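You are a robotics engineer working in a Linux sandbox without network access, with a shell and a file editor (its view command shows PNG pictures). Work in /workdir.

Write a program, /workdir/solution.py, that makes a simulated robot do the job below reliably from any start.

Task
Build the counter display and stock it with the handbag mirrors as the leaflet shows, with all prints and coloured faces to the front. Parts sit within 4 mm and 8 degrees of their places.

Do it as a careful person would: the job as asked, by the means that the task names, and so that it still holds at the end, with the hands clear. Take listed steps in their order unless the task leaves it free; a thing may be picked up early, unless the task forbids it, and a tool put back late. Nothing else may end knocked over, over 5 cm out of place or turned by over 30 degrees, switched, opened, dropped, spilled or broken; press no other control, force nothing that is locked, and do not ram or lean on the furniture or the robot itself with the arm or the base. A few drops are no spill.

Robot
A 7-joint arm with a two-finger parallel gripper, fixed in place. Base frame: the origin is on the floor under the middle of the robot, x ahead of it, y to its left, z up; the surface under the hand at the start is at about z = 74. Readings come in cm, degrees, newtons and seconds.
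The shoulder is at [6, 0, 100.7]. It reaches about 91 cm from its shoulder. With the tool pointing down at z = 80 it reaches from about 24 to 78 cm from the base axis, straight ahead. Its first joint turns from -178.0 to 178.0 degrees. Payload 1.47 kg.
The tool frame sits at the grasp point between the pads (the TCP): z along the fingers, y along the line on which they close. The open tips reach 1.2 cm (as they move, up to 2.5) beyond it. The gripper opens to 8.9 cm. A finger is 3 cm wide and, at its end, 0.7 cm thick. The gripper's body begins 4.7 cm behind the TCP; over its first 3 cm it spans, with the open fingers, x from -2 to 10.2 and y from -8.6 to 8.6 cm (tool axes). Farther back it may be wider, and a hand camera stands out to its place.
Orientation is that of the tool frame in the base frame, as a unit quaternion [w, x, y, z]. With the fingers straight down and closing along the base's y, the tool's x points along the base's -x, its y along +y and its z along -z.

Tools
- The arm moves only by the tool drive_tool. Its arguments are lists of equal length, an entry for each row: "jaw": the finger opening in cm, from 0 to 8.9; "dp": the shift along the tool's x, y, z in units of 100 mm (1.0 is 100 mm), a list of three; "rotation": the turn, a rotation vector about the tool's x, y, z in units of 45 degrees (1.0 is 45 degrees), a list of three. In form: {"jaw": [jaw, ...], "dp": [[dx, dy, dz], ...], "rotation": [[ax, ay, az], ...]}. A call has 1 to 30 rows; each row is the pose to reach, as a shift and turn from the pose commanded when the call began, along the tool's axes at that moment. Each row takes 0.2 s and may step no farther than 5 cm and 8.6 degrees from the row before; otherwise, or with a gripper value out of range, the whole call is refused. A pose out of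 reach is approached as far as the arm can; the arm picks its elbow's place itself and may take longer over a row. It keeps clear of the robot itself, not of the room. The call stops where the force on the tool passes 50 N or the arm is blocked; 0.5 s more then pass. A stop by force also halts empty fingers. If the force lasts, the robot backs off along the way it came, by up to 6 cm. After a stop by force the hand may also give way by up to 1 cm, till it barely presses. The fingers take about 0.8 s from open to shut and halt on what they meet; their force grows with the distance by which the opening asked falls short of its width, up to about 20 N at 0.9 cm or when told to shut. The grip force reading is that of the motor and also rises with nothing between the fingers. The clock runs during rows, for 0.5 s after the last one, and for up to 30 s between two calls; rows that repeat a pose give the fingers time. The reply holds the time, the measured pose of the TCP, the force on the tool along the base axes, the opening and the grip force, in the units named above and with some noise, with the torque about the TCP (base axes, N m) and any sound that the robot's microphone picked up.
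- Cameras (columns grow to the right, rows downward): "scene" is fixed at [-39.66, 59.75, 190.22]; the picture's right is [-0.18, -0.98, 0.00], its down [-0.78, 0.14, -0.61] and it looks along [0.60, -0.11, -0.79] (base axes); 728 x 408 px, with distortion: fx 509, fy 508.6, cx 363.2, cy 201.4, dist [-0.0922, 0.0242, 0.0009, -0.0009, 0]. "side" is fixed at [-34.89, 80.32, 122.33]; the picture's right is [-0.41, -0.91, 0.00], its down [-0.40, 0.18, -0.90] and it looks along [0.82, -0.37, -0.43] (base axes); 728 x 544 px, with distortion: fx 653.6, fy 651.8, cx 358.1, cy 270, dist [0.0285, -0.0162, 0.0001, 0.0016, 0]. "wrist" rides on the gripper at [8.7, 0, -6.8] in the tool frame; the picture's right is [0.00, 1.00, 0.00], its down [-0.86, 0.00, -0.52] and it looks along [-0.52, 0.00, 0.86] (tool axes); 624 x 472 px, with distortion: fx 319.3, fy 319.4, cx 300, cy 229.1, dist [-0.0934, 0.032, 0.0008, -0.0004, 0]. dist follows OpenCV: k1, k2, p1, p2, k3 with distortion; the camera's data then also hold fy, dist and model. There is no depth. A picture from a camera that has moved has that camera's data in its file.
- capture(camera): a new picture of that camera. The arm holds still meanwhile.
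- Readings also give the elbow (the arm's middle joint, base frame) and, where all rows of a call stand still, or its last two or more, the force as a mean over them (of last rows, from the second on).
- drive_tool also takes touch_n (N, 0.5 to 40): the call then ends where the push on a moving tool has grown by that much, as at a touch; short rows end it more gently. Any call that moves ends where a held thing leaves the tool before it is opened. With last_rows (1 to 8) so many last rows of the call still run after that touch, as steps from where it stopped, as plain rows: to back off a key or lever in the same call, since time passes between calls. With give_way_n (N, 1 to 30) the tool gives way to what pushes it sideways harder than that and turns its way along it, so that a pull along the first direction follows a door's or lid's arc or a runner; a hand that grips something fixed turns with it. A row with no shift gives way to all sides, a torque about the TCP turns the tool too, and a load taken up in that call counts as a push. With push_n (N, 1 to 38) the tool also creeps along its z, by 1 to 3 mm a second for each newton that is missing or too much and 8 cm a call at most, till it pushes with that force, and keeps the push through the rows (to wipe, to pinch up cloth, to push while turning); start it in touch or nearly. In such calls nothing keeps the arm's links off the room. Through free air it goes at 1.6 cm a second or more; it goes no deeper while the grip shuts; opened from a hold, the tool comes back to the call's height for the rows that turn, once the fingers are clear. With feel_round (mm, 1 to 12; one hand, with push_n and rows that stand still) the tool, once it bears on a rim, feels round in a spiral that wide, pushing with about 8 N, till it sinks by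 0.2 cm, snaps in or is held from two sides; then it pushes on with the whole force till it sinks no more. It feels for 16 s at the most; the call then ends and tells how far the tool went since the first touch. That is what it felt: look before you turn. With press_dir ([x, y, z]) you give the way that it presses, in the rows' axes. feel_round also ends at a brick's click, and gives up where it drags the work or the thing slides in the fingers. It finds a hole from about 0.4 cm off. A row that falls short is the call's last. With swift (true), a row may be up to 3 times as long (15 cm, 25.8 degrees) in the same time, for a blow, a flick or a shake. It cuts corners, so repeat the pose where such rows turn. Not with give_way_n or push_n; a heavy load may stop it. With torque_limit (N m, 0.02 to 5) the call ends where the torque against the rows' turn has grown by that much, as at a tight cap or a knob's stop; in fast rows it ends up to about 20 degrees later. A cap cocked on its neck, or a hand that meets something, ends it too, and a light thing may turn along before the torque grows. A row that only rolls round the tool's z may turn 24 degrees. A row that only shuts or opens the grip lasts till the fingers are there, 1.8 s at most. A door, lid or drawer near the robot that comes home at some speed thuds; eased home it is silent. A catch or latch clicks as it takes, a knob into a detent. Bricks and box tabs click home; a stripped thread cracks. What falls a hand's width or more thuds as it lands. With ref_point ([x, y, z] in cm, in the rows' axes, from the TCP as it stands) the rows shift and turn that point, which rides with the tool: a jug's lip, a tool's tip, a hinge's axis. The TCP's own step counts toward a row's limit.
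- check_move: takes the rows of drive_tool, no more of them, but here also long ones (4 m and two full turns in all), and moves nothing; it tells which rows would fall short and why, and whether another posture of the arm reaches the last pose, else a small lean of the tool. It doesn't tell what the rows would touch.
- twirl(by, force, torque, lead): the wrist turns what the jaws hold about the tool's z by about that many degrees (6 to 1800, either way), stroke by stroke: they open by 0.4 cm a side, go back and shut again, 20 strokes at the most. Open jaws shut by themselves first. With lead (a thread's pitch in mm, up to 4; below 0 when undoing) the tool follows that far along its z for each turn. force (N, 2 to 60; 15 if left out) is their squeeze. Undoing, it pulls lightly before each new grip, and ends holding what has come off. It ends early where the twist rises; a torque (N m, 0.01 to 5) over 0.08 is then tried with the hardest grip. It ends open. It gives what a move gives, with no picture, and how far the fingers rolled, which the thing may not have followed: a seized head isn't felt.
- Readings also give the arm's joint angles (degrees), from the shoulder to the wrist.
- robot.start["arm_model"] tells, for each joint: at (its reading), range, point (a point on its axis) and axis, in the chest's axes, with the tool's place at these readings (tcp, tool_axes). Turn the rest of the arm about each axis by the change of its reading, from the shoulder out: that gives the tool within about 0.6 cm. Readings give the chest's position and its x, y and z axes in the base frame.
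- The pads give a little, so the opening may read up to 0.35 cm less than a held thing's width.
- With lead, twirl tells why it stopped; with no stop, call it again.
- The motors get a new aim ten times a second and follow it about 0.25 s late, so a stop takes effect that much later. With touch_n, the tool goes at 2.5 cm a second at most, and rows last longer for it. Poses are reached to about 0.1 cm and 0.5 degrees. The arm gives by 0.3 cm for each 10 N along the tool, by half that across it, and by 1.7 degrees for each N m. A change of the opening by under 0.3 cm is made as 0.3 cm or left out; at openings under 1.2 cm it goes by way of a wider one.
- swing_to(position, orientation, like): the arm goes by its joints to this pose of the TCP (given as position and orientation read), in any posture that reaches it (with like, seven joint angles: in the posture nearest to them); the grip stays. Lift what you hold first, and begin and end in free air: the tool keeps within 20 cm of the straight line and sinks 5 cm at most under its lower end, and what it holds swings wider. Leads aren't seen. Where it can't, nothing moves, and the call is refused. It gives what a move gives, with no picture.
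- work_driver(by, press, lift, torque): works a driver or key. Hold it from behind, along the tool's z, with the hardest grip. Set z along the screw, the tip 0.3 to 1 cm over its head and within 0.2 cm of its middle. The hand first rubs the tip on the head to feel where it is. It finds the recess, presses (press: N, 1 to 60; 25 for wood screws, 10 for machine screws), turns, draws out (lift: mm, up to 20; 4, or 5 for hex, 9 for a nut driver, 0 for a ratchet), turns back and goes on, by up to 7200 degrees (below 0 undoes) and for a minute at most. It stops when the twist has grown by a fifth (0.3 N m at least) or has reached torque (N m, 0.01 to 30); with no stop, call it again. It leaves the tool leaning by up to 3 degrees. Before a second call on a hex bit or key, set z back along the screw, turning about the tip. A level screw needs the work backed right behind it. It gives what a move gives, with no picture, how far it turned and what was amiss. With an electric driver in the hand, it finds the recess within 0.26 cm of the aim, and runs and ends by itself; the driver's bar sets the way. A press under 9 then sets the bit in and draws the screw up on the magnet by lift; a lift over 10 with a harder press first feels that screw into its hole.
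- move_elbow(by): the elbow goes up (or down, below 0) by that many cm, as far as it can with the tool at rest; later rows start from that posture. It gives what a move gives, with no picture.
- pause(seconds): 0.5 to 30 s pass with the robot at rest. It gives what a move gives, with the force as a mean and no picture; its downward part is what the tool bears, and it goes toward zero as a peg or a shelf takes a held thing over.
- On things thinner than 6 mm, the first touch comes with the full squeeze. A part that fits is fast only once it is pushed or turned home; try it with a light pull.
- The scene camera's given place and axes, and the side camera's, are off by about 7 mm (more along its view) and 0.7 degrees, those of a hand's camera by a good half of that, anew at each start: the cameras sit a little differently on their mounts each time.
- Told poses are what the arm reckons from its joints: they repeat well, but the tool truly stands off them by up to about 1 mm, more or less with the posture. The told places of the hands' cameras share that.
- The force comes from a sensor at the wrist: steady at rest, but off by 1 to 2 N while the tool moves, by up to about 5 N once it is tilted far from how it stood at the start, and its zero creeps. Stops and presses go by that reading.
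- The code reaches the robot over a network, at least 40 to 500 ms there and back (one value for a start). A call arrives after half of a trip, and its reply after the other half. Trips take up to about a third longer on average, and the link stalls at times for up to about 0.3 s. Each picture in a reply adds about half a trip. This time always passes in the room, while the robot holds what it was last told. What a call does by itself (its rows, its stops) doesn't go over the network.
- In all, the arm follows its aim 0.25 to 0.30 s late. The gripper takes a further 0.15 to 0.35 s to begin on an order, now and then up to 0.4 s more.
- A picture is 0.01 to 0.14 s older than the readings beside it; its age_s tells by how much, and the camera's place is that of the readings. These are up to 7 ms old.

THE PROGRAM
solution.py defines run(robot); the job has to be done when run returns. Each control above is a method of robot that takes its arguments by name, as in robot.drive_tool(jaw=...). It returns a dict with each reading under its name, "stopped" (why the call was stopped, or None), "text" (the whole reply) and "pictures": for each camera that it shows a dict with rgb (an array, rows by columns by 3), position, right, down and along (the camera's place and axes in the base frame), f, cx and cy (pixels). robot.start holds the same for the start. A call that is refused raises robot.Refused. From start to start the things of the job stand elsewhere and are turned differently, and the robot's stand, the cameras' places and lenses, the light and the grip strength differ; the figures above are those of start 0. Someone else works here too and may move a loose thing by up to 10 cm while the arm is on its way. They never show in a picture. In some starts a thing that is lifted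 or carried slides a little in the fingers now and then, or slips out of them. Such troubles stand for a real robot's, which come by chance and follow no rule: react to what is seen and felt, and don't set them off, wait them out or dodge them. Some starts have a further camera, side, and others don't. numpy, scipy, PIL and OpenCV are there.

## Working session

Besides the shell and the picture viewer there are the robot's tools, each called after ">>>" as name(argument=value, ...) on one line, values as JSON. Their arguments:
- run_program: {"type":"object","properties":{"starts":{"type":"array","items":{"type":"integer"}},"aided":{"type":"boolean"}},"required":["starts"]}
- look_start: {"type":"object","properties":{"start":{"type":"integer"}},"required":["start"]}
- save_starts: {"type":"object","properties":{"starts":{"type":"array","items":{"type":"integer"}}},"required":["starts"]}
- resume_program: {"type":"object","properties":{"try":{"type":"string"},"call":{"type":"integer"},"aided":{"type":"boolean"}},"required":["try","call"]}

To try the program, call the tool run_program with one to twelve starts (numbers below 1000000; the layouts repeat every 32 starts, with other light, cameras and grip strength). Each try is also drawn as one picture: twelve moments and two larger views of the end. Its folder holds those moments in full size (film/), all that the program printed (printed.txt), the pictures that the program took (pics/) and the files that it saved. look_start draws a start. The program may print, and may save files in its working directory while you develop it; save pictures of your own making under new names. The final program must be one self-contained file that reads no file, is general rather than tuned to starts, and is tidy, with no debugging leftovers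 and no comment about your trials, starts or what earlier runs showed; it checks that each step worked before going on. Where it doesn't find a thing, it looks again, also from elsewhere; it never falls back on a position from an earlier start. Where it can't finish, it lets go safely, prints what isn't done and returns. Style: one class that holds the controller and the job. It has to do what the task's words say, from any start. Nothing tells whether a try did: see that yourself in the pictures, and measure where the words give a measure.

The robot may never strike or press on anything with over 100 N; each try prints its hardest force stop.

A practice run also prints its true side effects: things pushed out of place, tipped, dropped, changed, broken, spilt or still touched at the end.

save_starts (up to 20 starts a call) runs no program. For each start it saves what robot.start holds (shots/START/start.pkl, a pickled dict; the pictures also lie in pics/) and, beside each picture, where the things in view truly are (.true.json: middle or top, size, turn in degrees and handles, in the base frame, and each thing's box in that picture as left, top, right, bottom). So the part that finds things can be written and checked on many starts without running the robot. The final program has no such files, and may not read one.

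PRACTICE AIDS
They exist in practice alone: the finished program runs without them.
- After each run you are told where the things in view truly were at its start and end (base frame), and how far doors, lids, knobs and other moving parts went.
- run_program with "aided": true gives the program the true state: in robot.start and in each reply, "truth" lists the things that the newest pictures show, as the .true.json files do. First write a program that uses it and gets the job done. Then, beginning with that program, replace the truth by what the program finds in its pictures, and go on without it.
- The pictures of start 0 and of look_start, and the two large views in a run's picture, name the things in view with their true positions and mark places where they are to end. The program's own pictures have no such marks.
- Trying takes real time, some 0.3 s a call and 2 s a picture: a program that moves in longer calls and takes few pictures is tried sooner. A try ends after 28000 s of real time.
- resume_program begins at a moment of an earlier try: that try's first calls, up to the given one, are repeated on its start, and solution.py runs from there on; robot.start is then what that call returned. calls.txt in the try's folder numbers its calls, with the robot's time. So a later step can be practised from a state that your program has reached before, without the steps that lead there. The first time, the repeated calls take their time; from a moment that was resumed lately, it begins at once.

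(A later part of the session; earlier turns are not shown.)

```bash
cd /workdir && grep -n "TINTS\|no way to bring\|colour" dev/core.py | cut -c1-170
```

```text
5:its front (print, coloured face, low step) looks along its -y.
219:    """half_face is the right half of the coloured face; a gold rim runs round it."""
264:# What the racks hold at first; the mirrors' colours and the side that they face are read later.
275:TINTS = {"ticket": [(1.35, -0.55)], "header": [(0.8, 0.2)], "blank": [(0.07, -0.12)],
278:# Spots on the printed or coloured front.
305:# The colours by which each thing is looked for, and which of its boxes have them.
310:# The log of the linear level above which a colour channel counts as burnt out.
316:def log_colour(linear):
323:def likeness(colours, name):
324:    """How well the colours, taken against the counter, match the named one: 0 to 1."""
326:        return 1 - likeness(colours, "counter")
328:    return np.clip((np.minimum(colours - low, high - colours) / (0.3, 0.1, 0.14)).min(-1) + 0.5, 0, 1)
961:    def colours_at(self, view, points, but=()):
966:        return log_colour(view.linear[rows, columns]) - self.counter
969:        """Take the commonest near-grey colour on the counter round the centre as the reference for all colours."""
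971:        colours = np.vstack([self.colours_at(view, points) for view in views]) + self.counter
972:        colours[:, 0] = np.minimum(colours[:, 0], BURNT)
973:        near = (np.abs(colours[:, 1:]) < 0.4).all(1)
975:            self.counter = np.median(colours[near], 0)
976:            near = (np.abs(colours - self.counter) < (0.35, 0.08, 0.08)).all(1)
979:        """For each colour of the thing, as it lies in the given way: points that have it and points that do not."""
983:        for colour, parts in LOOKS[thing.kind].items():
987:            layers = 1 if high[2] - low[2] < 3 or colour == "white" else 4
993:            cues.append((colour, points[within(points, boxes)][:90], points[beside][:90]))
996:    def colour_map(self, views, colour, grid, heights):
997:        """For each height over the counter, how much of the colour the views show above the grid's points."""
1001:            match = likeness(log_colour(view.linear) - self.counter, colour)
1013:        """Poses near the centre, outside the taken boxes, where the pictures have the thing's colours and shape."""
1020:        for colour, inside, beside in cues:
1021:            maps = self.colour_map(views, colour, grid, {*inside[:, 2], *beside[:, 2]})
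1083:        colours = np.vstack([self.colours_at(v, spots, [part]) for v in facing] + [np.zeros((0, 3))])
1084:        if len(colours) < 12:
1086:        tint, count = colours[:, 1:].mean(0), None if part.lost else 1
1087:        return min(names, key=lambda name: np.linalg.norm((tint - TINTS[name][:count]) * (2, 1), axis=1).min())
1090:        """Turn the part's model the way it faces and give a mirror its colour; whether the views show that."""
1257:            layers *= 0.3 + 0.7 * cv2.dilate(likeness(log_colour(view.linear) - self.counter, "brass"), np.ones((7, 7)))
1334:            colours = np.vstack([self.colours_at(view, apply(fit.pose, BRASS), [thing]) for view in views])
1335:            fit.share += 0.35 * likeness(colours, "brass").sum() / (len(colours) + 1) - 0.11
1365:        """The best fit of a lost thing: where it was, anywhere by its colours, or close by in any attitude."""
1776:        print(f"{seat.name.capitalize()}: there is no way to bring a {seat.kind}.")
1824:        rows = [[seat(f"{colour} mirror of the {level} row", colour, (steps[level], frame(x, 0, 0.6)))
1825:                 for colour, x in zip(colours, (-6.7, 0, 6.7))] for level, colours in ROWS.items()]
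```

```bash
cd /workdir && sed -n 214,450p dev/core.py
```

```text
    board = [box(-8, 8, -0.25, 0.25, 0, 5.5)]
    return model(edges, *(board + [box(x - r, x + r, -r, r, 0, 5.5) for x in (-8.5, 8.5)] for r in (0.5, 0.7)))


def mirror_model(half_face):
    """half_face is the right half of the coloured face; a gold rim runs round it."""
    face, arch = (half + [(-x, z) for x, z in half[-2::-1]] for half in (
        half_face, [(1.6, 3.3), (1.58, 4.32), (1.46, 4.91), (1.15, 5.42), (0.64, 5.78), (0, 5.9)]))
    edges = [chain([(x, -0.5, z) for x, z in face], 0.25), bar([(x, 0.25, z) for x, z in arch], 0.125, 0.25),
             chain([(1.054 * x, 0.425, 1.07 * z - 0.07) for x, z in face], 0.25),
             chain([(1.06 * x, -0.34, 1.055 * z - 0.05) for x, z in face], 0.4)]
    boxes = [box(-x, x, -0.47, 0.41, 0.3, z) for x, z in half_face if x > 0.5 and z > 1]
    boxes += [box(-2.85, 2.85, -0.49, -0.45, 0, 3.3)]
    return model(edges, boxes, [box(-2.9, 2.9, -0.5, 0.5, 0, 3.35), box(-1.7, 1.7, 0.1, 0.4, 3.35, 6.1)])


def card_model(width, blank, ink):
    """A card that leans back, with the (x, z) of spots that are white and of spots that are printed."""
    lean, half = turn("x", -29), width / 2
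    outline = [(-half, 0, 0), (half, 0, 0), (half, 0, 29.7), (-half, 0, 29.7), (-half, 0, 0)]
    card = model([moved(lean, chain(outline, 1.0))], [lean @ box(-half, half, 0, 0.6, 0, 29.7)],
                 [lean @ box(-half, half, 0, 12, 0, 29.7)])
    card.probes = [apply(lean, [(x, 0, z) for x, z in [*spots, *product((-edge, edge), (2, 5, 8, 11, 14))]])
                   for spots, edge in ((blank, half - 0.5), (ink, half + 1.3))]
    return card


LEDGES = [(-4.2, 1.9), (0.0, 4.9), (4.2, 7.9)]
DECK = 2.1
MODELS = {
    "base": plate(27, 20, DECK, [rim(x, 0, DECK, 0.96, 6.16, 0.3) for x in (-11.2, 11.2)]
                  + [rim(0, -8.2, DECK, 8.16, 0.54, 0.4)] + [ring(x, 8, DECK, 0.78, 20) for x in (-8.5, 8.5)]),
    "step": plate(25, 3.6, 1.8, [rim(x, 0, 1.8, 6.02, 1.18, 0.35) for x in (-6.7, 0, 6.7)]
                  + [rim(x, 0, 1.8, 0.96, 1.16, 0.3) for x in (-11.2, 11.2)]),
    "parts rack": plate(20, 14, 2.4, []),
    "mirror rack": plate(24, 12.5, 1.6, [rim(x, y, 1.6, 6.2, 1.3) for x in (-7.5, 0, 7.5) for y in (-4.2, 0, 4.2)]),
    "sign rack": plate(21.5, 9, 1.8, [rim(0, 2.2, 1.8, 18.8, 1.6)]),
    "ticket": model([slab(8, 0.37, 0, 3.2, 0.15)], [box(-4, 4, -0.185, 0.185, 0, 3.2)]),
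    "side": side_model(),
    "post": post_model(),
    "header": header_model(),
    "yellow": mirror_model([(0, 0.13), (2.55, 0.14), (2.73, 0.35), (2.62, 2.95), (2.45, 3.15), (0, 3.16)]),
    "blue": mirror_model([(0, 0.2), (1.0, 0.24), (2.0, 0.45), (2.5, 0.85), (2.73, 1.42), (2.62, 1.95), (2.3, 2.5),
                          (1.8, 2.88), (1.1, 3.08), (0, 3.18)]),
    "pink": mirror_model([(0, 0.13), (1.5, 0.15), (2.3, 0.27), (2.6, 0.6), (2.72, 1.35), (2.6, 2.0), (2.4, 2.55),
                          (2.0, 2.95), (1.3, 3.1), (0, 3.15)]),
    "leaflet": card_model(42, product(range(-18, 19, 4), (1.3, 11, 15)), product((-16, -8, 0, 8, 16), (4, 5, 6.5))),
    "plan": card_model(20.4, product((-9, -3.2, 3.2, 9), (7.5, 15.7)), product((-6.3, 0, 6.3), (2.1, 4.4, 10.3, 12.6))),
}

# What the racks hold at first; the mirrors' colours and the side that they face are read later.
CONTENTS = {
    "parts rack": [("side", frame(7, 0, 2.6)), ("side", frame(2, 0, 2.6)),
                   ("post", frame(-3.5, -1, 0.6)), ("post", frame(-6.7, 3.8, 0.6))],
    "sign rack": [("ticket", frame(0, -2.5, 0.9))],
    "mirror rack": [("pink", frame(x, y, 0.6)) for x in (-7.5, 0, 7.5) for y in (-4.2, 0, 4.2)],
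}
HEADER_SLOT = frame(0, 2.2, 0.5)
MIRRORS = ("yellow", "blue", "pink")
# Mean log red / green and log blue / green of the fronts, and of the blank and mirror backs:
# first as they stand in their racks, then as they lie in the open.
TINTS = {"ticket": [(1.35, -0.55)], "header": [(0.8, 0.2)], "blank": [(0.07, -0.12)],
         "yellow": [(0.63, -1.8), (0.25, -1.55)], "blue": [(-0.04, 0.07), (-0.8, 0.4)],
         "pink": [(0.76, -0.31), (0.35, 0.1)], "mirror": [(0.87, -1.28), (0.5, -0.85), (0.2, -0.45)]}
# Spots on the printed or coloured front.
FRONTS = {kind: np.array(list(product(np.linspace(-x, x, 9), [-y], np.linspace(*heights, 4))))
          for kind, x, y, heights in (("ticket", 3.2, 0.19, (1.4, 2.7)), ("header", 6.5, 0.25, (2, 4.8)),
                                      *((kind, 1.6, 0.5, (1.5, 2.6)) for kind in MIRRORS))}
# Spots in a post's shaft and in its pin.
BRASS = np.array([p for r, z0, z1 in ((0.4, 1, 15), (0.15, 16.8, 19))
                  for p in product((-r, 0, r), (-r, 0, r), np.linspace(z0, z1, 8))])
NOWHERE = frame(z=-100)


def grounded(shape, pose):
    """The pose shifted so that the thing touches the ground with its middle over the origin."""
    return frame(*-apply(pose, shape.middle)[:2], -apply(pose, shape.hull)[:, 2].min()) @ pose


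# The ways in which each thing can rest on level ground.
FLAT = [("x", 90), ("x", -90)]
RESTS = {kind: [grounded(MODELS[kind], turn(*t)) for t in [("z", 0), *turns]] for kind, turns in {
    "side": [("y", 90), ("y", -90)], "step": FLAT + [("x", 180), ("y", 90)], "post": FLAT[:1], "base": [],
    **{kind: FLAT for kind in FRONTS}, **{rack: [] for rack in CONTENTS}}.items()}

# Ranges of log brightness, log red / green and log blue / green, all taken against the counter.
COLOURS = {
    "purple": [(-3, 0.2), (0.35, 1.5), (0.25, 1.3)], "dark": [(-5, -0.75), (-0.2, 0.25), (-0.2, 0.25)],
    "wood": [(-1.4, 0.9), (0.25, 0.7), (-1.1, -0.35)], "brass": [(-2.5, 0.2), (0.4, 1.3), (-3.5, -1.1)],
    "white": [(0.15, 3), (-0.2, 0.25), (-0.35, 0.25)], "counter": [(-1.2, 0.3), (-0.16, 0.16), (-0.2, 0.2)],
}
# The colours by which each thing is looked for, and which of its boxes have them.
WHOLE = slice(None)
LOOKS = {"base": {"purple": WHOLE}, "step": {"dark": WHOLE}, "side": {"white": WHOLE}, "post": {"brass": WHOLE},
         "header": {"white": slice(1), "brass": slice(1, 3)}, "ticket": {"white": WHOLE},
         **{rack: {"wood": WHOLE} for rack in CONTENTS}, **{kind: {"any": WHOLE} for kind in MIRRORS}}
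# The log of the linear level above which a colour channel counts as burnt out.
BURNT = -0.04
# The pictures of a dark camera are brightened till their light parts have this level.
HIGHLIGHT = 195


def log_colour(linear):
    """Log brightness, red / green and blue / green. Where burnt out, red is guessed and white counts as brighter."""
    red, green, blue = np.moveaxis(np.log(linear + 0.004), -1, 0)
    red = np.where(red > BURNT, np.maximum(red, green + np.minimum(0.6 * (green - blue), 0.7)), red)
    return np.stack([(red + green + blue) / 3 + 0.3 * (blue > BURNT), red - green, blue - green], -1)


def likeness(colours, name):
    """How well the colours, taken against the counter, match the named one: 0 to 1."""
    if name == "any":
        return 1 - likeness(colours, "counter")
    low, high = np.array(COLOURS[name], np.float32).T
    return np.clip((np.minimum(colours - low, high - colours) / (0.3, 0.1, 0.14)).min(-1) + 0.5, 0, 1)


# ---------------------------------------------------------------- the hand and its grips

# The places of the hand camera and of the arm's flange on the tool, and the mast on the robot's stand.
MOUNT = frame(8.66, 0, -6.85) @ turn("y", -31.16) @ turn("z", 90)
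FLANGE = (0, 0, -24.7)
MAST = box(-10.5, -9, 17, 18.5, 70, 170)


def finger_reach(gap):
    """How far the finger tips stand beyond the TCP."""
    return np.sqrt(5.5 ** 2 - (gap / 2 - 0.9) ** 2) - 3.0


@lru_cache(maxsize=200)
def hand_boxes(gap):
    """The gripper in the tool frame; the first eight boxes are the fingers and their links."""
    tip, pad = finger_reach(gap), gap / 2
    boxes = []
    for width, out, z0, z1 in ((1.52, 0.75, -0.6, 0), (1.52, 1.28, -4.0, -0.6),
                               (1.75, 2.1, -5.2, -3.9), (1.75, 3.3, -6.2, -5.2)):
        boxes += [box(-width, width, s * pad, s * (pad + out), tip + z0, tip + z1) for s in (-1, 1)]
    links = 5.1 + 0.4 * gap
    boxes += [box(-1.75, 1.75, s * pad, s * links, -8.5, tip - 6.2) for s in (-1, 1)]
    return np.array(boxes + [
        box(-2.1, 2.1, -5.3, 5.3, -7.7, -4.7), box(-3.2, 3.2, -5.0, 5.0, -11, -7.7),
        box(-3.9, 3.9, -4.7, 4.7, -25, -11), box(-5.6, -3.3, -1.8, 1.8, -12.4, -8.2),
        box(7.2, 10.9, -2.2, 2.2, -9.9, -5.9), box(3.3, 9, -1.2, 1.2, -13.5, -8.5)])


def downward(azimuth, tilt=0.0):
    """Tool orientation: the camera looks towards azimuth, and the fingers lean that way by tilt."""
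    return turn("z", azimuth) @ turn("y", 180 - tilt)


def grips(point, azimuths, width, opening, bite, cost=0.0, axes=np.eye(4), shift=0.0, tilts=range(-130, 131, 10)):
    """Ways to pinch a thing at the point, which lies bite behind the tips and shift off the middle of the pads."""
    pinch = frame(x=shift, z=finger_reach(width) - bite)
    return [SimpleNamespace(tool=frame(*point) @ axes @ downward(azimuth, tilt) @ inv(pinch), pinch=pinch,
                            width=width, opening=opening, cost=cost)
            for azimuth in azimuths for tilt in tilts]


def low_grips(point, azimuths, width, opening, height, cost, axes=np.eye(4)):
    """Ways to pinch a point that is only height above the ground: square with the tips, or aslant with a corner."""
    margin, square = 0.68 * height, range(-180, 180, 90)
    aslant = [a + b for a in square for b in (20, 35, 45, 55, 70)]
    return grips(point, azimuths, width, opening, 0.9 * height, cost, axes, 0, square) + [
        g for s in (-1, 1)
        for g in grips(point, azimuths, width, opening, margin, cost, axes, s * (1.52 - margin), aslant)]


def clear_of(kind, *groups):
    """The grips in which nothing but the pads touches the part."""
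    return [g for group in groups for g in group
            if all(gap_between(g.tool @ hand_boxes(gap), MODELS[kind].solid) > 0.05
                   for gap in (g.width + 0.4, g.opening))]


ACROSS_X, ACROSS_Y, ACROSS_Z = (90, -90), (0, 180), turn("x", 90)
# Azimuths and their extra cost: a slide in the fingers shows best with the camera on the part's front.
FRONT_FIRST = ((90, 0), (-90, 2))
MIRROR_GRIPS = clear_of(
    "pink", *(grips((0, 0.25, 4.7), [azimuth], 3.4, 4.8, bite, cost + extra) for azimuth, extra in FRONT_FIRST
              for bite, cost in ((1.2, 0), (0.95, 0.3), (0.6, 2))),
    *(low_grips((0, 0.25, z), ACROSS_X, 3.4, 4.6, height, cost)
      for z, height, cost in ((4.6, 1.25, 2.8), (4.6, 0.75, 3.5), (4.1, 0.75, 3.5))),
    *(grips((0, 0.25, 5.0), ACROSS_X, 3.4, 4.4, bite, cost, tilts=(-90, 90)) for bite, cost in ((0.7, 2.5), (0.22, 6))),
    *(low_grips((0, 0, z), ACROSS_X, 5.7, opening, 0.5, cost + 7.0 - opening)
      for z, cost in ((1.5, 3), (2.0, 4)) for opening in (7.0, 6.3)),
    grips((0, 0, 3.05), ACROSS_Y, 6.0, 6.8, 0.47, 5, ACROSS_Z, tilts=(0, 180)),
    grips((0, 0, 2.2), ACROSS_Y, 1.0, 2.4, 1.0, 3))
GRIPS = {
    "side": clear_of(
        "side", *(grips((0, y, z), [azimuth], 0.8, 2.2, bite, cost + extra) for azimuth, extra in FRONT_FIRST
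                  for y, z, bite, cost in ((2.9, 5.2, 1.5, 0), (3.7, 6.2, 1.5, 1), (0.8, 3.5, 1.5, 1),
                                           (-1.4, 3.0, 1.3, 1.1), (-3.6, 1.6, 0.6, 2))),
        grips((0, 4.2, 6.9), ACROSS_Y, 4.2, 5.4, 0.8, 1.3), low_grips((0, 4.2, 6.9), ACROSS_Y, 4.2, 5.4, 0.4, 3),
        low_grips((0, 0, 2.28), ACROSS_Y, 6.8, 8.0, 0.4, 4, ACROSS_Z)),
    "step": clear_of(
        "step", *(grips((x, 0, 1.0), ACROSS_Y, 3.6, opening, 0.65, 0.04 * x * x + 0.5 * (5.2 - opening))
                  for x in (0, 2.5, -2.5, 5, -5) for opening in (5.2, 4.3)),
        *(low_grips((x, 0, 0.9), ACROSS_Y, 3.6, 5.2, 0.9, 3) for x in (-3, 3)),
        *(low_grips((x, 0, 0.9), ACROSS_Y, 1.8, 3.4, 1.6, 3, ACROSS_Z) for x in (-3, 3))),
    "post": clear_of("post", grips((0, 0, 14.4), range(0, 360, 30), 1.4, 3.2, 1.6),
                     *(low_grips((0, 0, z), ACROSS_X, 1.4, opening, 0.7, 2 + 0.1 * (z - 9) ** 2 + 3.2 - opening)
                       for z in (4, 7, 10, 13) for opening in (3.2, 2.1))),
    "ticket": clear_of("ticket", grips((0, 0, 2.25), ACROSS_Y, 0.4, 1.5, 0.9),
                       grips((0, 0, 2.4), ACROSS_Y, 0.4, 1.5, 0.75, 0.7),
                       *(low_grips((0, 0, z), ACROSS_X, 8.0, 8.9, 0.2, 4) for z in (1.6, 2.8)),
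                       grips((0, 0, 1.6), ACROSS_Y, 3.2, 4.4, 0.17, 4, ACROSS_Z, tilts=(0, 180))),
    "header": clear_of("header", *(grips((x, 0, 4.2), ACROSS_Y, 0.5, 2.6, 1.3, 0.1 * x * x) for x in (0, 3, -3)),
                       *(low_grips((x, 0, 2.75), ACROSS_Y, 5.5, opening, 0.7, 10 + 0.1 * x * x - opening, ACROSS_Z)
                         for x in (0, 4, -4) for opening in (7.0, 6.2))),
    **{kind: MIRROR_GRIPS for kind in MIRRORS},
}

# ---------------------------------------------------------------- the job

# How deep each part goes into its seat, and the turns about z that leave it as it was.
DEPTH = {"side": 1.1, "step": 1.0, "post": 1.4, "ticket": 1.0, "header": 3.5, "yellow": 1.2, "blue": 1.2, "pink": 1.2}
SYMMETRY = {"step": (0, 180), "post": range(0, 360, 30)}
# The leaflet's rows from the top, left to right as seen from the front.
ROWS = {"top": ("pink", "yellow", "blue"), "middle": ("blue", "pink", "yellow"), "bottom": ("yellow", "blue", "pink")}
# Middle and radius of the stretch of counter that is searched.
WORKPLACE = np.array([35.0, 8.0]), 78
STANDOFF = 7.0
# The slides in the fingers that are looked for, and the parts that show one only by their few cross edges.
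SLIDES = {"side": (0.6, 1.6, 2.6), "post": (0.6, 1.6, 2.6), "header": (0.6, 1.6), "ticket": (0.4, 1.1)}
EDGE_ON = ("side", "ticket")
# The parts that look much the same when they are pushed along their length.
LONG = ("step", "header")
# How far a part can shift and turn in its seat.
PLAY = (0.08, 0.08, 0.03, 0.4, 0.4, 0.6)
# How far each joint sweeps the hand, against the first.
SWEEP = np.array([1, 1, 1, 1, 0.5, 0.5, 0.3])
# Where a seat is felt for, in cm along the pads and across them.
SEARCH = 0.11 * np.array([(0, 0)] * 2 + [(s * along, s * across) for along, across in (
    (1, 0), (0, 1), (2.2, 0), (3.4, 0), (1, 1), (1, -1), (4.6, 0), (0, 2), (5.8, 0)) for s in (1, -1)])
```

```bash
cd /workdir && sed -n 915,1235p dev/core.py
```

```text
            pose = axes @ twist(step[:6]) @ inv(axes) @ pose
            if calibrate:
                self.mount_error = self.mount_error @ twist(step[6:])
        share = (trust * weights * np.exp(-(miss / 1.1) ** 4)).sum() / max(trust.sum(), 1)
        return SimpleNamespace(pose=pose, share=share, count=len(rows))

    def vantage(self, target, azimuth, pitch, distance):
        """Tool pose from which the hand camera looks at the target, pitch degrees down."""
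        tool = downward(azimuth, 58.84 - pitch)
        camera = tool @ MOUNT
        return frame(*(np.asarray(target) - camera[:3, 2] * distance - camera[:3, 3])) @ tool

    # ------------------------------------------------------------ finding things

    def overview(self, azimuths, radius=47.0):
        """Pictures from high above the counter, in these directions from the shoulder."""
        views = []
        for azimuth in azimuths:
            spot = apply(frame(*self.shoulder[:2], self.table, azimuth), [radius + 9, 0, 0])
            with suppress(NoWay):
                self.travel(self.vantage(spot, azimuth + 180, 100, 52))
                views.append(self.snap())
        return views or [self.snap()]

    def look_at(self, target, azimuth, pitch, distance):
        """A picture of the target from as near to the wished side as the arm can safely come; or None."""
        obstacles = self.obstacles()
        for swing, steeper, farther in sorted(product((0, 20, -20, 45, -45), (0, 12, 25), (0, 6, 13)),
                                              key=lambda c: abs(c[0]) + 1.5 * c[1] + 3 * c[2]):
            tool = self.vantage(target, azimuth + swing, min(pitch + steeper, 100), distance + farther)
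            if np.linalg.norm((tool[:3, 3] - self.shoulder)[:2]) < 68 and self.clearance([tool], obstacles) > 3.5:
                joints = self.posture(tool)
                if joints is not None and self.strain(joints) < 3 and self.link_clearance([joints], obstacles) > 3:
                    with suppress(NoWay):
                        self.travel(tool)
                        return self.snap()
        return None

    def look_round(self, target, distance, swing=0):
        """Pictures of the target from above and from three sides."""
        azimuth = heading(target - self.shoulder)
        views = [self.look_at(target, azimuth + swing + side, pitch, distance)
                 for side, pitch in ((-100, 62), (180, 85), (100, 62), (20, 60))]
        views = [view for view in views if view is not None]
        return views if len(views) > 1 else views + self.overview((azimuth - 15, azimuth + 15))

    def colours_at(self, view, points, but=()):
        """Colours, taken against the counter, of those of the points that the view shows."""
        pixels, shown = self.project(view, points)
        shown &= ~hidden(points, self.camera(view)[:3, 3], self.blockers(view, but))
        columns, rows = np.round(pixels[shown]).astype(int).T
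        return log_colour(view.linear[rows, columns]) - self.counter

    def read_counter(self, views, centre, reach):
        """Take the commonest near-grey colour on the counter round the centre as the reference for all colours."""
        points = np.c_[centre + self.random.uniform(-reach, reach, (4000, 2)), np.full(4000, self.table)]
        colours = np.vstack([self.colours_at(view, points) for view in views]) + self.counter
        colours[:, 0] = np.minimum(colours[:, 0], BURNT)
        near = (np.abs(colours[:, 1:]) < 0.4).all(1)
        for _ in range(5):
            self.counter = np.median(colours[near], 0)
            near = (np.abs(colours - self.counter) < (0.35, 0.08, 0.08)).all(1)

    def cues(self, thing, rest):
        """For each colour of the thing, as it lies in the given way: points that have it and points that do not."""
        if thing.kind in ("leaflet", "plan"):
            return [("white", *thing.model.probes)]
        cues = []
        for colour, parts in LOOKS[thing.kind].items():
            boxes = rest @ thing.model.boxes[parts]
            low, high = corners(boxes).min((0, 1)), corners(boxes).max((0, 1))
            points = self.random.uniform(low - (2.5, 2.5, 0), high + (2.5, 2.5, 0), (20000, 3))
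            layers = 1 if high[2] - low[2] < 3 or colour == "white" else 4
            points[:, 2] = high[2] - 0.15 - self.random.integers(layers, size=len(points)) * (high[2] - low[2]) / 5
            riders = [rest @ inv(self.pose(thing)) @ self.pose(t) @ t.model.boxes for t in self.family(thing)[1:]]
            if riders:
                points = points[~hidden(points, np.array([0, 0, 500.0]), np.concatenate(riders))]
            beside = within(points, grown(boxes, 2.0)) & ~within(points, grown(boxes, 0.7))
            cues.append((colour, points[within(points, boxes)][:90], points[beside][:90]))
        return cues

    def colour_map(self, views, colour, grid, heights):
        """For each height over the counter, how much of the colour the views show above the grid's points."""
        sums = {z: np.zeros((2, *grid.shape[:2]), np.float32) for z in heights}
        coarse, index = grid[::4, ::4], np.dstack(np.indices(grid.shape[:2], np.float32)[::-1] / 4)
        for view in views:
            match = likeness(log_colour(view.linear) - self.counter, colour)
            image = np.dstack([match, np.ones(match.shape)]).astype(np.float32)
            for outline in self.project(view, corners(view.tool @ grown(hand_boxes(view.gap)[:10], 0.2)))[0]:
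                cv2.fillConvexPoly(image, cv2.convexHull(outline.astype(np.int32)), (0, 0))
            for z, total in sums.items():
                pixels = self.project(view, np.dstack([coarse, np.full(coarse.shape[:2], self.table + z)]))[0]
                pixels = cv2.remap(pixels.astype(np.float32), index, None, cv2.INTER_LINEAR,
                                   borderMode=cv2.BORDER_REPLICATE)
                total += np.moveaxis(cv2.remap(image, pixels, None, cv2.INTER_LINEAR), 2, 0)
        return {z: match / (seen + 0.1) for z, (match, seen) in sums.items()}

    def propose(self, thing, views, rest, centre, radius, taken):
        """Poses near the centre, outside the taken boxes, where the pictures have the thing's colours and shape."""
        cues = self.cues(thing, rest)
        points = np.vstack([group for cue in cues for group in cue[1:]])
        margin, size = int(2 * np.linalg.norm(points[:, :2], axis=1).max()) + 2, int(4 * radius)
        span = (np.arange(size + 2 * margin) - margin) / 2 - radius
        grid = np.stack(np.meshgrid(span + centre[0], span + centre[1], indexing="ij"), -1)
        probes = []
        for colour, inside, beside in cues:
            maps = self.colour_map(views, colour, grid, {*inside[:, 2], *beside[:, 2]})
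            probes += [(maps[p[2]], sign / len(group) / len(cues))
                       for sign, group in ((1, inside), (-1, beside)) for p in group]
        best, best_yaw = np.zeros((2, size, size), np.float32)
        for yaw in range(0, 360, 5):
            score = np.zeros((size, size), np.float32)
            cells = np.round(2 * apply(turn("z", yaw), points)[:, :2]).astype(int) + margin
            for (i, j), (layer, weight) in zip(cells, probes):
                score += weight * layer[i:i + size, j:j + size]
            best_yaw[score > best] = yaw
            best = np.maximum(best, score)
        spots, found = grid[margin:-margin, margin:-margin], []
        best[np.abs(np.linalg.norm(spots - self.shoulder[:2], axis=2) - 60) > 42] = 0
        extent = np.maximum(np.abs(cues[0][1][:, :2]).max(0) * 0.6, 2.0)
        while len(found) < 8 and best.max() > max(0.1, 0.6 * found[0][0] if found else 0):
            peak = np.unravel_index(best.argmax(), best.shape)
            place = frame(*spots[peak], self.table, best_yaw[peak])
            if gap_between(place @ rest @ thing.model.boxes, taken) > 0:
                found.append((best[peak], place @ rest))
            best[(np.abs((spots - spots[peak]) @ place[:2, :2]) < extent).all(2)] = 0
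        return found

    def locate(self, thing, views):
        """Look for a thing that stands on the counter, away from all that is known; whether it was found.

        The base comes first, and gives a rough measure of the hand camera's place.
        """
        group, options = self.family(thing), []
        others = grown(self.obstacles(group + self.of_kind("sign rack") * (thing.kind == "header"))[:-1], -0.5)
        spread = (1.5 if thing.kind == "step" else 0.6, 0.6, 0.3 if thing.kind == "header" else 0.1, 0.3, 0.3, 2)
        for score, pose in self.propose(thing, views, np.eye(4), *WORKPLACE, others):
            for spin in (0, 180) if thing.kind in ("base", "parts rack", "sign rack") else (0,):
                thing.rel = pose @ turn("z", spin)
                fit = self.fit(group, views, spread)
                options.append((fit.share * min(1, fit.count / 60), score, fit.pose))
        share, _, thing.rel = max(options, key=lambda o: o[0] + 0.5 * o[1], default=(0, 0, NOWHERE))
        if options and thing.kind == "base":
            fit = self.fit(group, views, (0.5, 0.5, 0.05, 0.1, 0.1, 1), calibrate=True)
            share, thing.rel = fit.share, fit.pose
        if share < 0.4:
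            thing.rel = NOWHERE
        return share >= 0.4

    def calibrate(self, overview):
        """Measure the base, the counter's height and the hand camera's place from pictures all round the base."""
        middle = apply(self.pose(self.base), [0, 0, DECK])
        views = [self.look_at(middle, heading(middle - self.shoulder) + swing, pitch, 26)
                 for swing, pitch in ((-110, 60), (-170, 55), (100, 80), (30, 55))]
        views = [view for view in views if view is not None] + overview
        self.base.rel = self.fit([self.base], views, (0.4, 0.4, 0.3, 0.1, 0.1, 1), calibrate=True).pose
        fits = [self.fit([self.base], views, (0.05, 0.05, 0.05, 0.1, 0.1, 0.2), start=self.base.rel @ turn("z", spin))
                for spin in (0, 180)]
        self.base.rel = max(fits, key=lambda f: f.share).pose
        fit = self.fit([self.base], views, (0.1, 0.1, 0.2, 0.1, 0.1, 0.3), calibrate=True)
        if fit.share < 0.6:
            raise Trouble("the base cannot be measured")
        self.base.rel, self.table = fit.pose, fit.pose[2, 3]

    def face_at(self, part, pose, views, names):
        """The named tint that the views show where the part's front would be in this pose; None if they miss it."""
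        facing = [v for v in views if unit(self.camera(v)[:3, 3] - pose[:3, 3]) @ pose[:3, 1] < -0.2]
        spots = apply(pose, FRONTS[part.kind])
        colours = np.vstack([self.colours_at(v, spots, [part]) for v in facing] + [np.zeros((0, 3))])
        if len(colours) < 12:
            return None
        tint, count = colours[:, 1:].mean(0), None if part.lost else 1
        return min(names, key=lambda name: np.linalg.norm((tint - TINTS[name][:count]) * (2, 1), axis=1).min())

    def read_front(self, part, views):
        """Turn the part's model the way it faces and give a mirror its colour; whether the views show that."""
        names = (*MIRRORS, "mirror") if part.kind in MIRRORS else (part.kind, "blank")
        for spin in (0, 180):
            face = self.face_at(part, self.pose(part) @ turn("z", spin), views, names)
            if face == "blank":
                part.rel = part.rel @ turn("z", spin + 180)
                return True
            if face in MODELS:
                part.kind, part.model, part.rel = face, MODELS[face], part.rel @ turn("z", spin)
                return True
        return False

    def read_fronts(self, parts):
        """Look at the parts from either side till it is clear which way each of them faces."""
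        target = np.mean([apply(self.pose(part), [0, 0, 2.5]) for part in parts], 0)
        normal = self.pose(parts[0])[:3, 1]
        azimuth = heading(normal * np.sign(normal @ (target - self.shoulder)))
        views = []
        for spin, pitch in ((0, 55), (180, 55), (30, 45), (150, 65)):
            view = self.look_at(target, azimuth + spin, pitch, 26)
            if view is not None:
                self.refresh(self.root(parts[0]), view)
                views.append(view)
                parts = [part for part in parts if not self.read_front(part, views)]
            if not parts:
                return
        raise Trouble(f"the front of a {parts[0].kind} is not to be seen")

    def take_stock(self, views, optional):
        """Find everything that the job needs in the views, and the cards that stand in the way."""
        self.things, self.mount_error = [], np.eye(4)
        self.read_counter(views, np.array([55, 5]), 25)
        for kind in ("base", "leaflet", "plan", "parts rack", "mirror rack", "sign rack", *["step"] * 3, "header"):
            thing = self.add(kind, NOWHERE)
            for part, rel in CONTENTS.get(kind, ()):
                self.add(part, rel, thing)
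            if not self.locate(thing, views) and kind not in optional:
                raise Trouble(f"the {kind} is not to be seen")
            if kind == "base":
                self.base = thing
                self.read_counter(views, thing.rel[:2, 3] + 4 * unit(thing.rel[:2, 3]), 20)
        self.things = [t for t in self.things if t.rel is not NOWHERE]
        self.calibrate(views)
        standing = [t for t in self.things if t.on is None]
        for thing in standing[1:]:
            thing.rel = self.fit(self.family(thing), views, (0.3, 0.3, 0.1, 0.2, 0.2, 0.7)).pose
        self.area = np.array([t.rel[:2, 3] for t in standing])
        header, rack = self.of_kind("header")[0], self.of_kind("sign rack")[0]
        if apart(self.pose(header), self.pose(rack) @ HEADER_SLOT)[0] < 1.2:
            header.on, header.rel = rack, HEADER_SLOT
        for parts in (self.of_kind("ticket"), [header], self.of_kind(*MIRRORS)):
            self.read_fronts(parts)

    def survey(self):
        """Take stock of the counter, from other places each time that something is missed; whether that worked."""
        self.glide(frame(z=10) @ self.aim)
        for azimuths, radius, optional in ((range(-55, 96, 30), 47, ()), (range(-70, 111, 30), 40, ()),
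                                           (range(-62, 104, 27), 52, ("leaflet", "plan"))):
            try:
                self.take_stock(self.overview(azimuths, radius), optional)
                return True
            except (Trouble, self.robot.Refused) as trouble:
                print(f"Survey: {trouble}.")
        return False

    # ------------------------------------------------------------ keeping track

    def mislay(self, thing):
        """Note that a thing has to be looked for; till then it counts as standing at or under its last place."""
        thing.rel = thing.last = self.pose(thing)
        if thing.on is self.hand:
            thing.rel = frame(z=min(0, self.table + 2 - apply(thing.last, thing.model.hull)[:, 2].min())) @ thing.last
        thing.on, thing.lost, thing.searches = None, True, 0

    def lose(self, thing, why):
        self.mislay(thing)
        raise Trouble(f"the {thing.kind} {why}")

    def refresh(self, thing, view):
        """Update the place of a thing that rests on the counter, with all that it carries."""
        fit = self.fit(self.family(thing), [view], (0.25, 0.25, 0.06, 0.15, 0.15, 1.0), frame(*self.middle(thing)))
        if fit.count >= 40:
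            if fit.share < thing.least_share:
                self.lose(thing, "is not where it was")
            thing.rel = fit.pose

    def refine(self, part, view):
        """Update the place of a part within the play of its seat; False if the view shows that it is not there."""
        fit = self.fit(self.family(part), [view], PLAY)
        if fit.count >= 40 and fit.share > 0.45:
            self.put(part, fit.pose, part.on)
        return fit.count < 40 or fit.share >= part.least_share

    def stands_true(self, part, views):
        """Whether the part is seen where it was set, and fits no better a little way off; if it does, that is noted."""
        there, beside = (self.fit([part], views, spread) for spread in (PLAY, (0.3, 0.3, 0.2, 3, 3, 2.5)))
        if there.count < 60 or there.share > max(0.3, beside.share - 0.27):
            return True
        self.put(part, beside.pose, part.on)
        return False

    def is_shifted_lengthwise(self, part, view):
        """Whether the part fits better some way along its length, where its long edges match just as well."""
        there, *along = (self.fit([part], [view], (0.5, 0.05, 0.03, 0.2, 0.2, 0.4), start=part.rel @ frame(x=1.7 * k))
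                         for k in sorted(range(-6, 7), key=abs))
        return any(fit.share > there.share + 0.04 for fit in along if min(fit.count, there.count) > 80)

    def track(self, thing, view, shaded=False):
        """Check that a thing is in its place, and update that; shaded by the fingers, it may be too faint to tell."""
        self.refresh(self.root(thing), view)
        if thing.kind in LONG and thing.on is None and not thing.loose and self.is_shifted_lengthwise(thing, view):
            self.lose(thing, "is not where it was")
        if thing.on is not None and not self.refine(thing, view) and not shaded:
            self.lose(thing, "is not in its place")

    def check_hold(self, part, view, margin=0.15):
        """Measure how the part lies in the fingers: as before or, if that fits better by the margin, slid or swung."""
        pinch, is_post = self.grip.pinch, part.kind == "post"
        lean, twisting = heading(-self.tool[2, [2, 0]]) / (1 if is_post else 2), 4 if part.kind in MIRRORS else 0.5
        down = pinch @ turn("y", lean)

        def slid(drop):
            aside = 0.03 + (0.5 if is_post else 0.8 * drop) * abs(np.sin(lean * DEG))
            spread = (aside, 0.08, 0.45, 0.3 + 0.3 * twisting, 1.0, twisting)
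            return self.fit([part], [view], spread, down, down @ frame(z=drop) @ inv(down) @ self.hold)

        def swung(drop, angle):
            start = down @ frame(z=drop) @ turn("y", angle) @ inv(down) @ self.hold
            return self.fit([part], [view], (0.3, 0.1, 0.3, 0.7, 9, 1.0), pinch, start)

        def challenged(fit, rivals):
            rival = max(rivals, key=lambda f: f.share)
            return rival if rival.share > fit.share + margin else fit

        before = part.rel if apart(part.rel, self.hold)[0] > 0.6 else self.hold
        best = self.fit([part], [view], (0.02, 0.08, 0.015, 0.4, 0.2, 0.5), pinch, before)
        margin = min(margin, 0.05 if part.loose and best.share < 0.7 else 0.1 if is_post else 0.15)
        best = challenged(best, map(slid, SLIDES.get(part.kind, [0.6])))
        if best.share < 0.45 and part.kind == "side":
            best = challenged(best, (swung(drop, angle) for drop in (0, 1.5) for angle in range(-36, 37, 18)))
        elif best.share < 0.55 or part.loose:
            best = challenged(best, [swung(0, 0)])
        part.rel = best.pose
        return best.count < 40 or best.share > 0.35

    # ------------------------------------------------------------ looking for what is lost
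```

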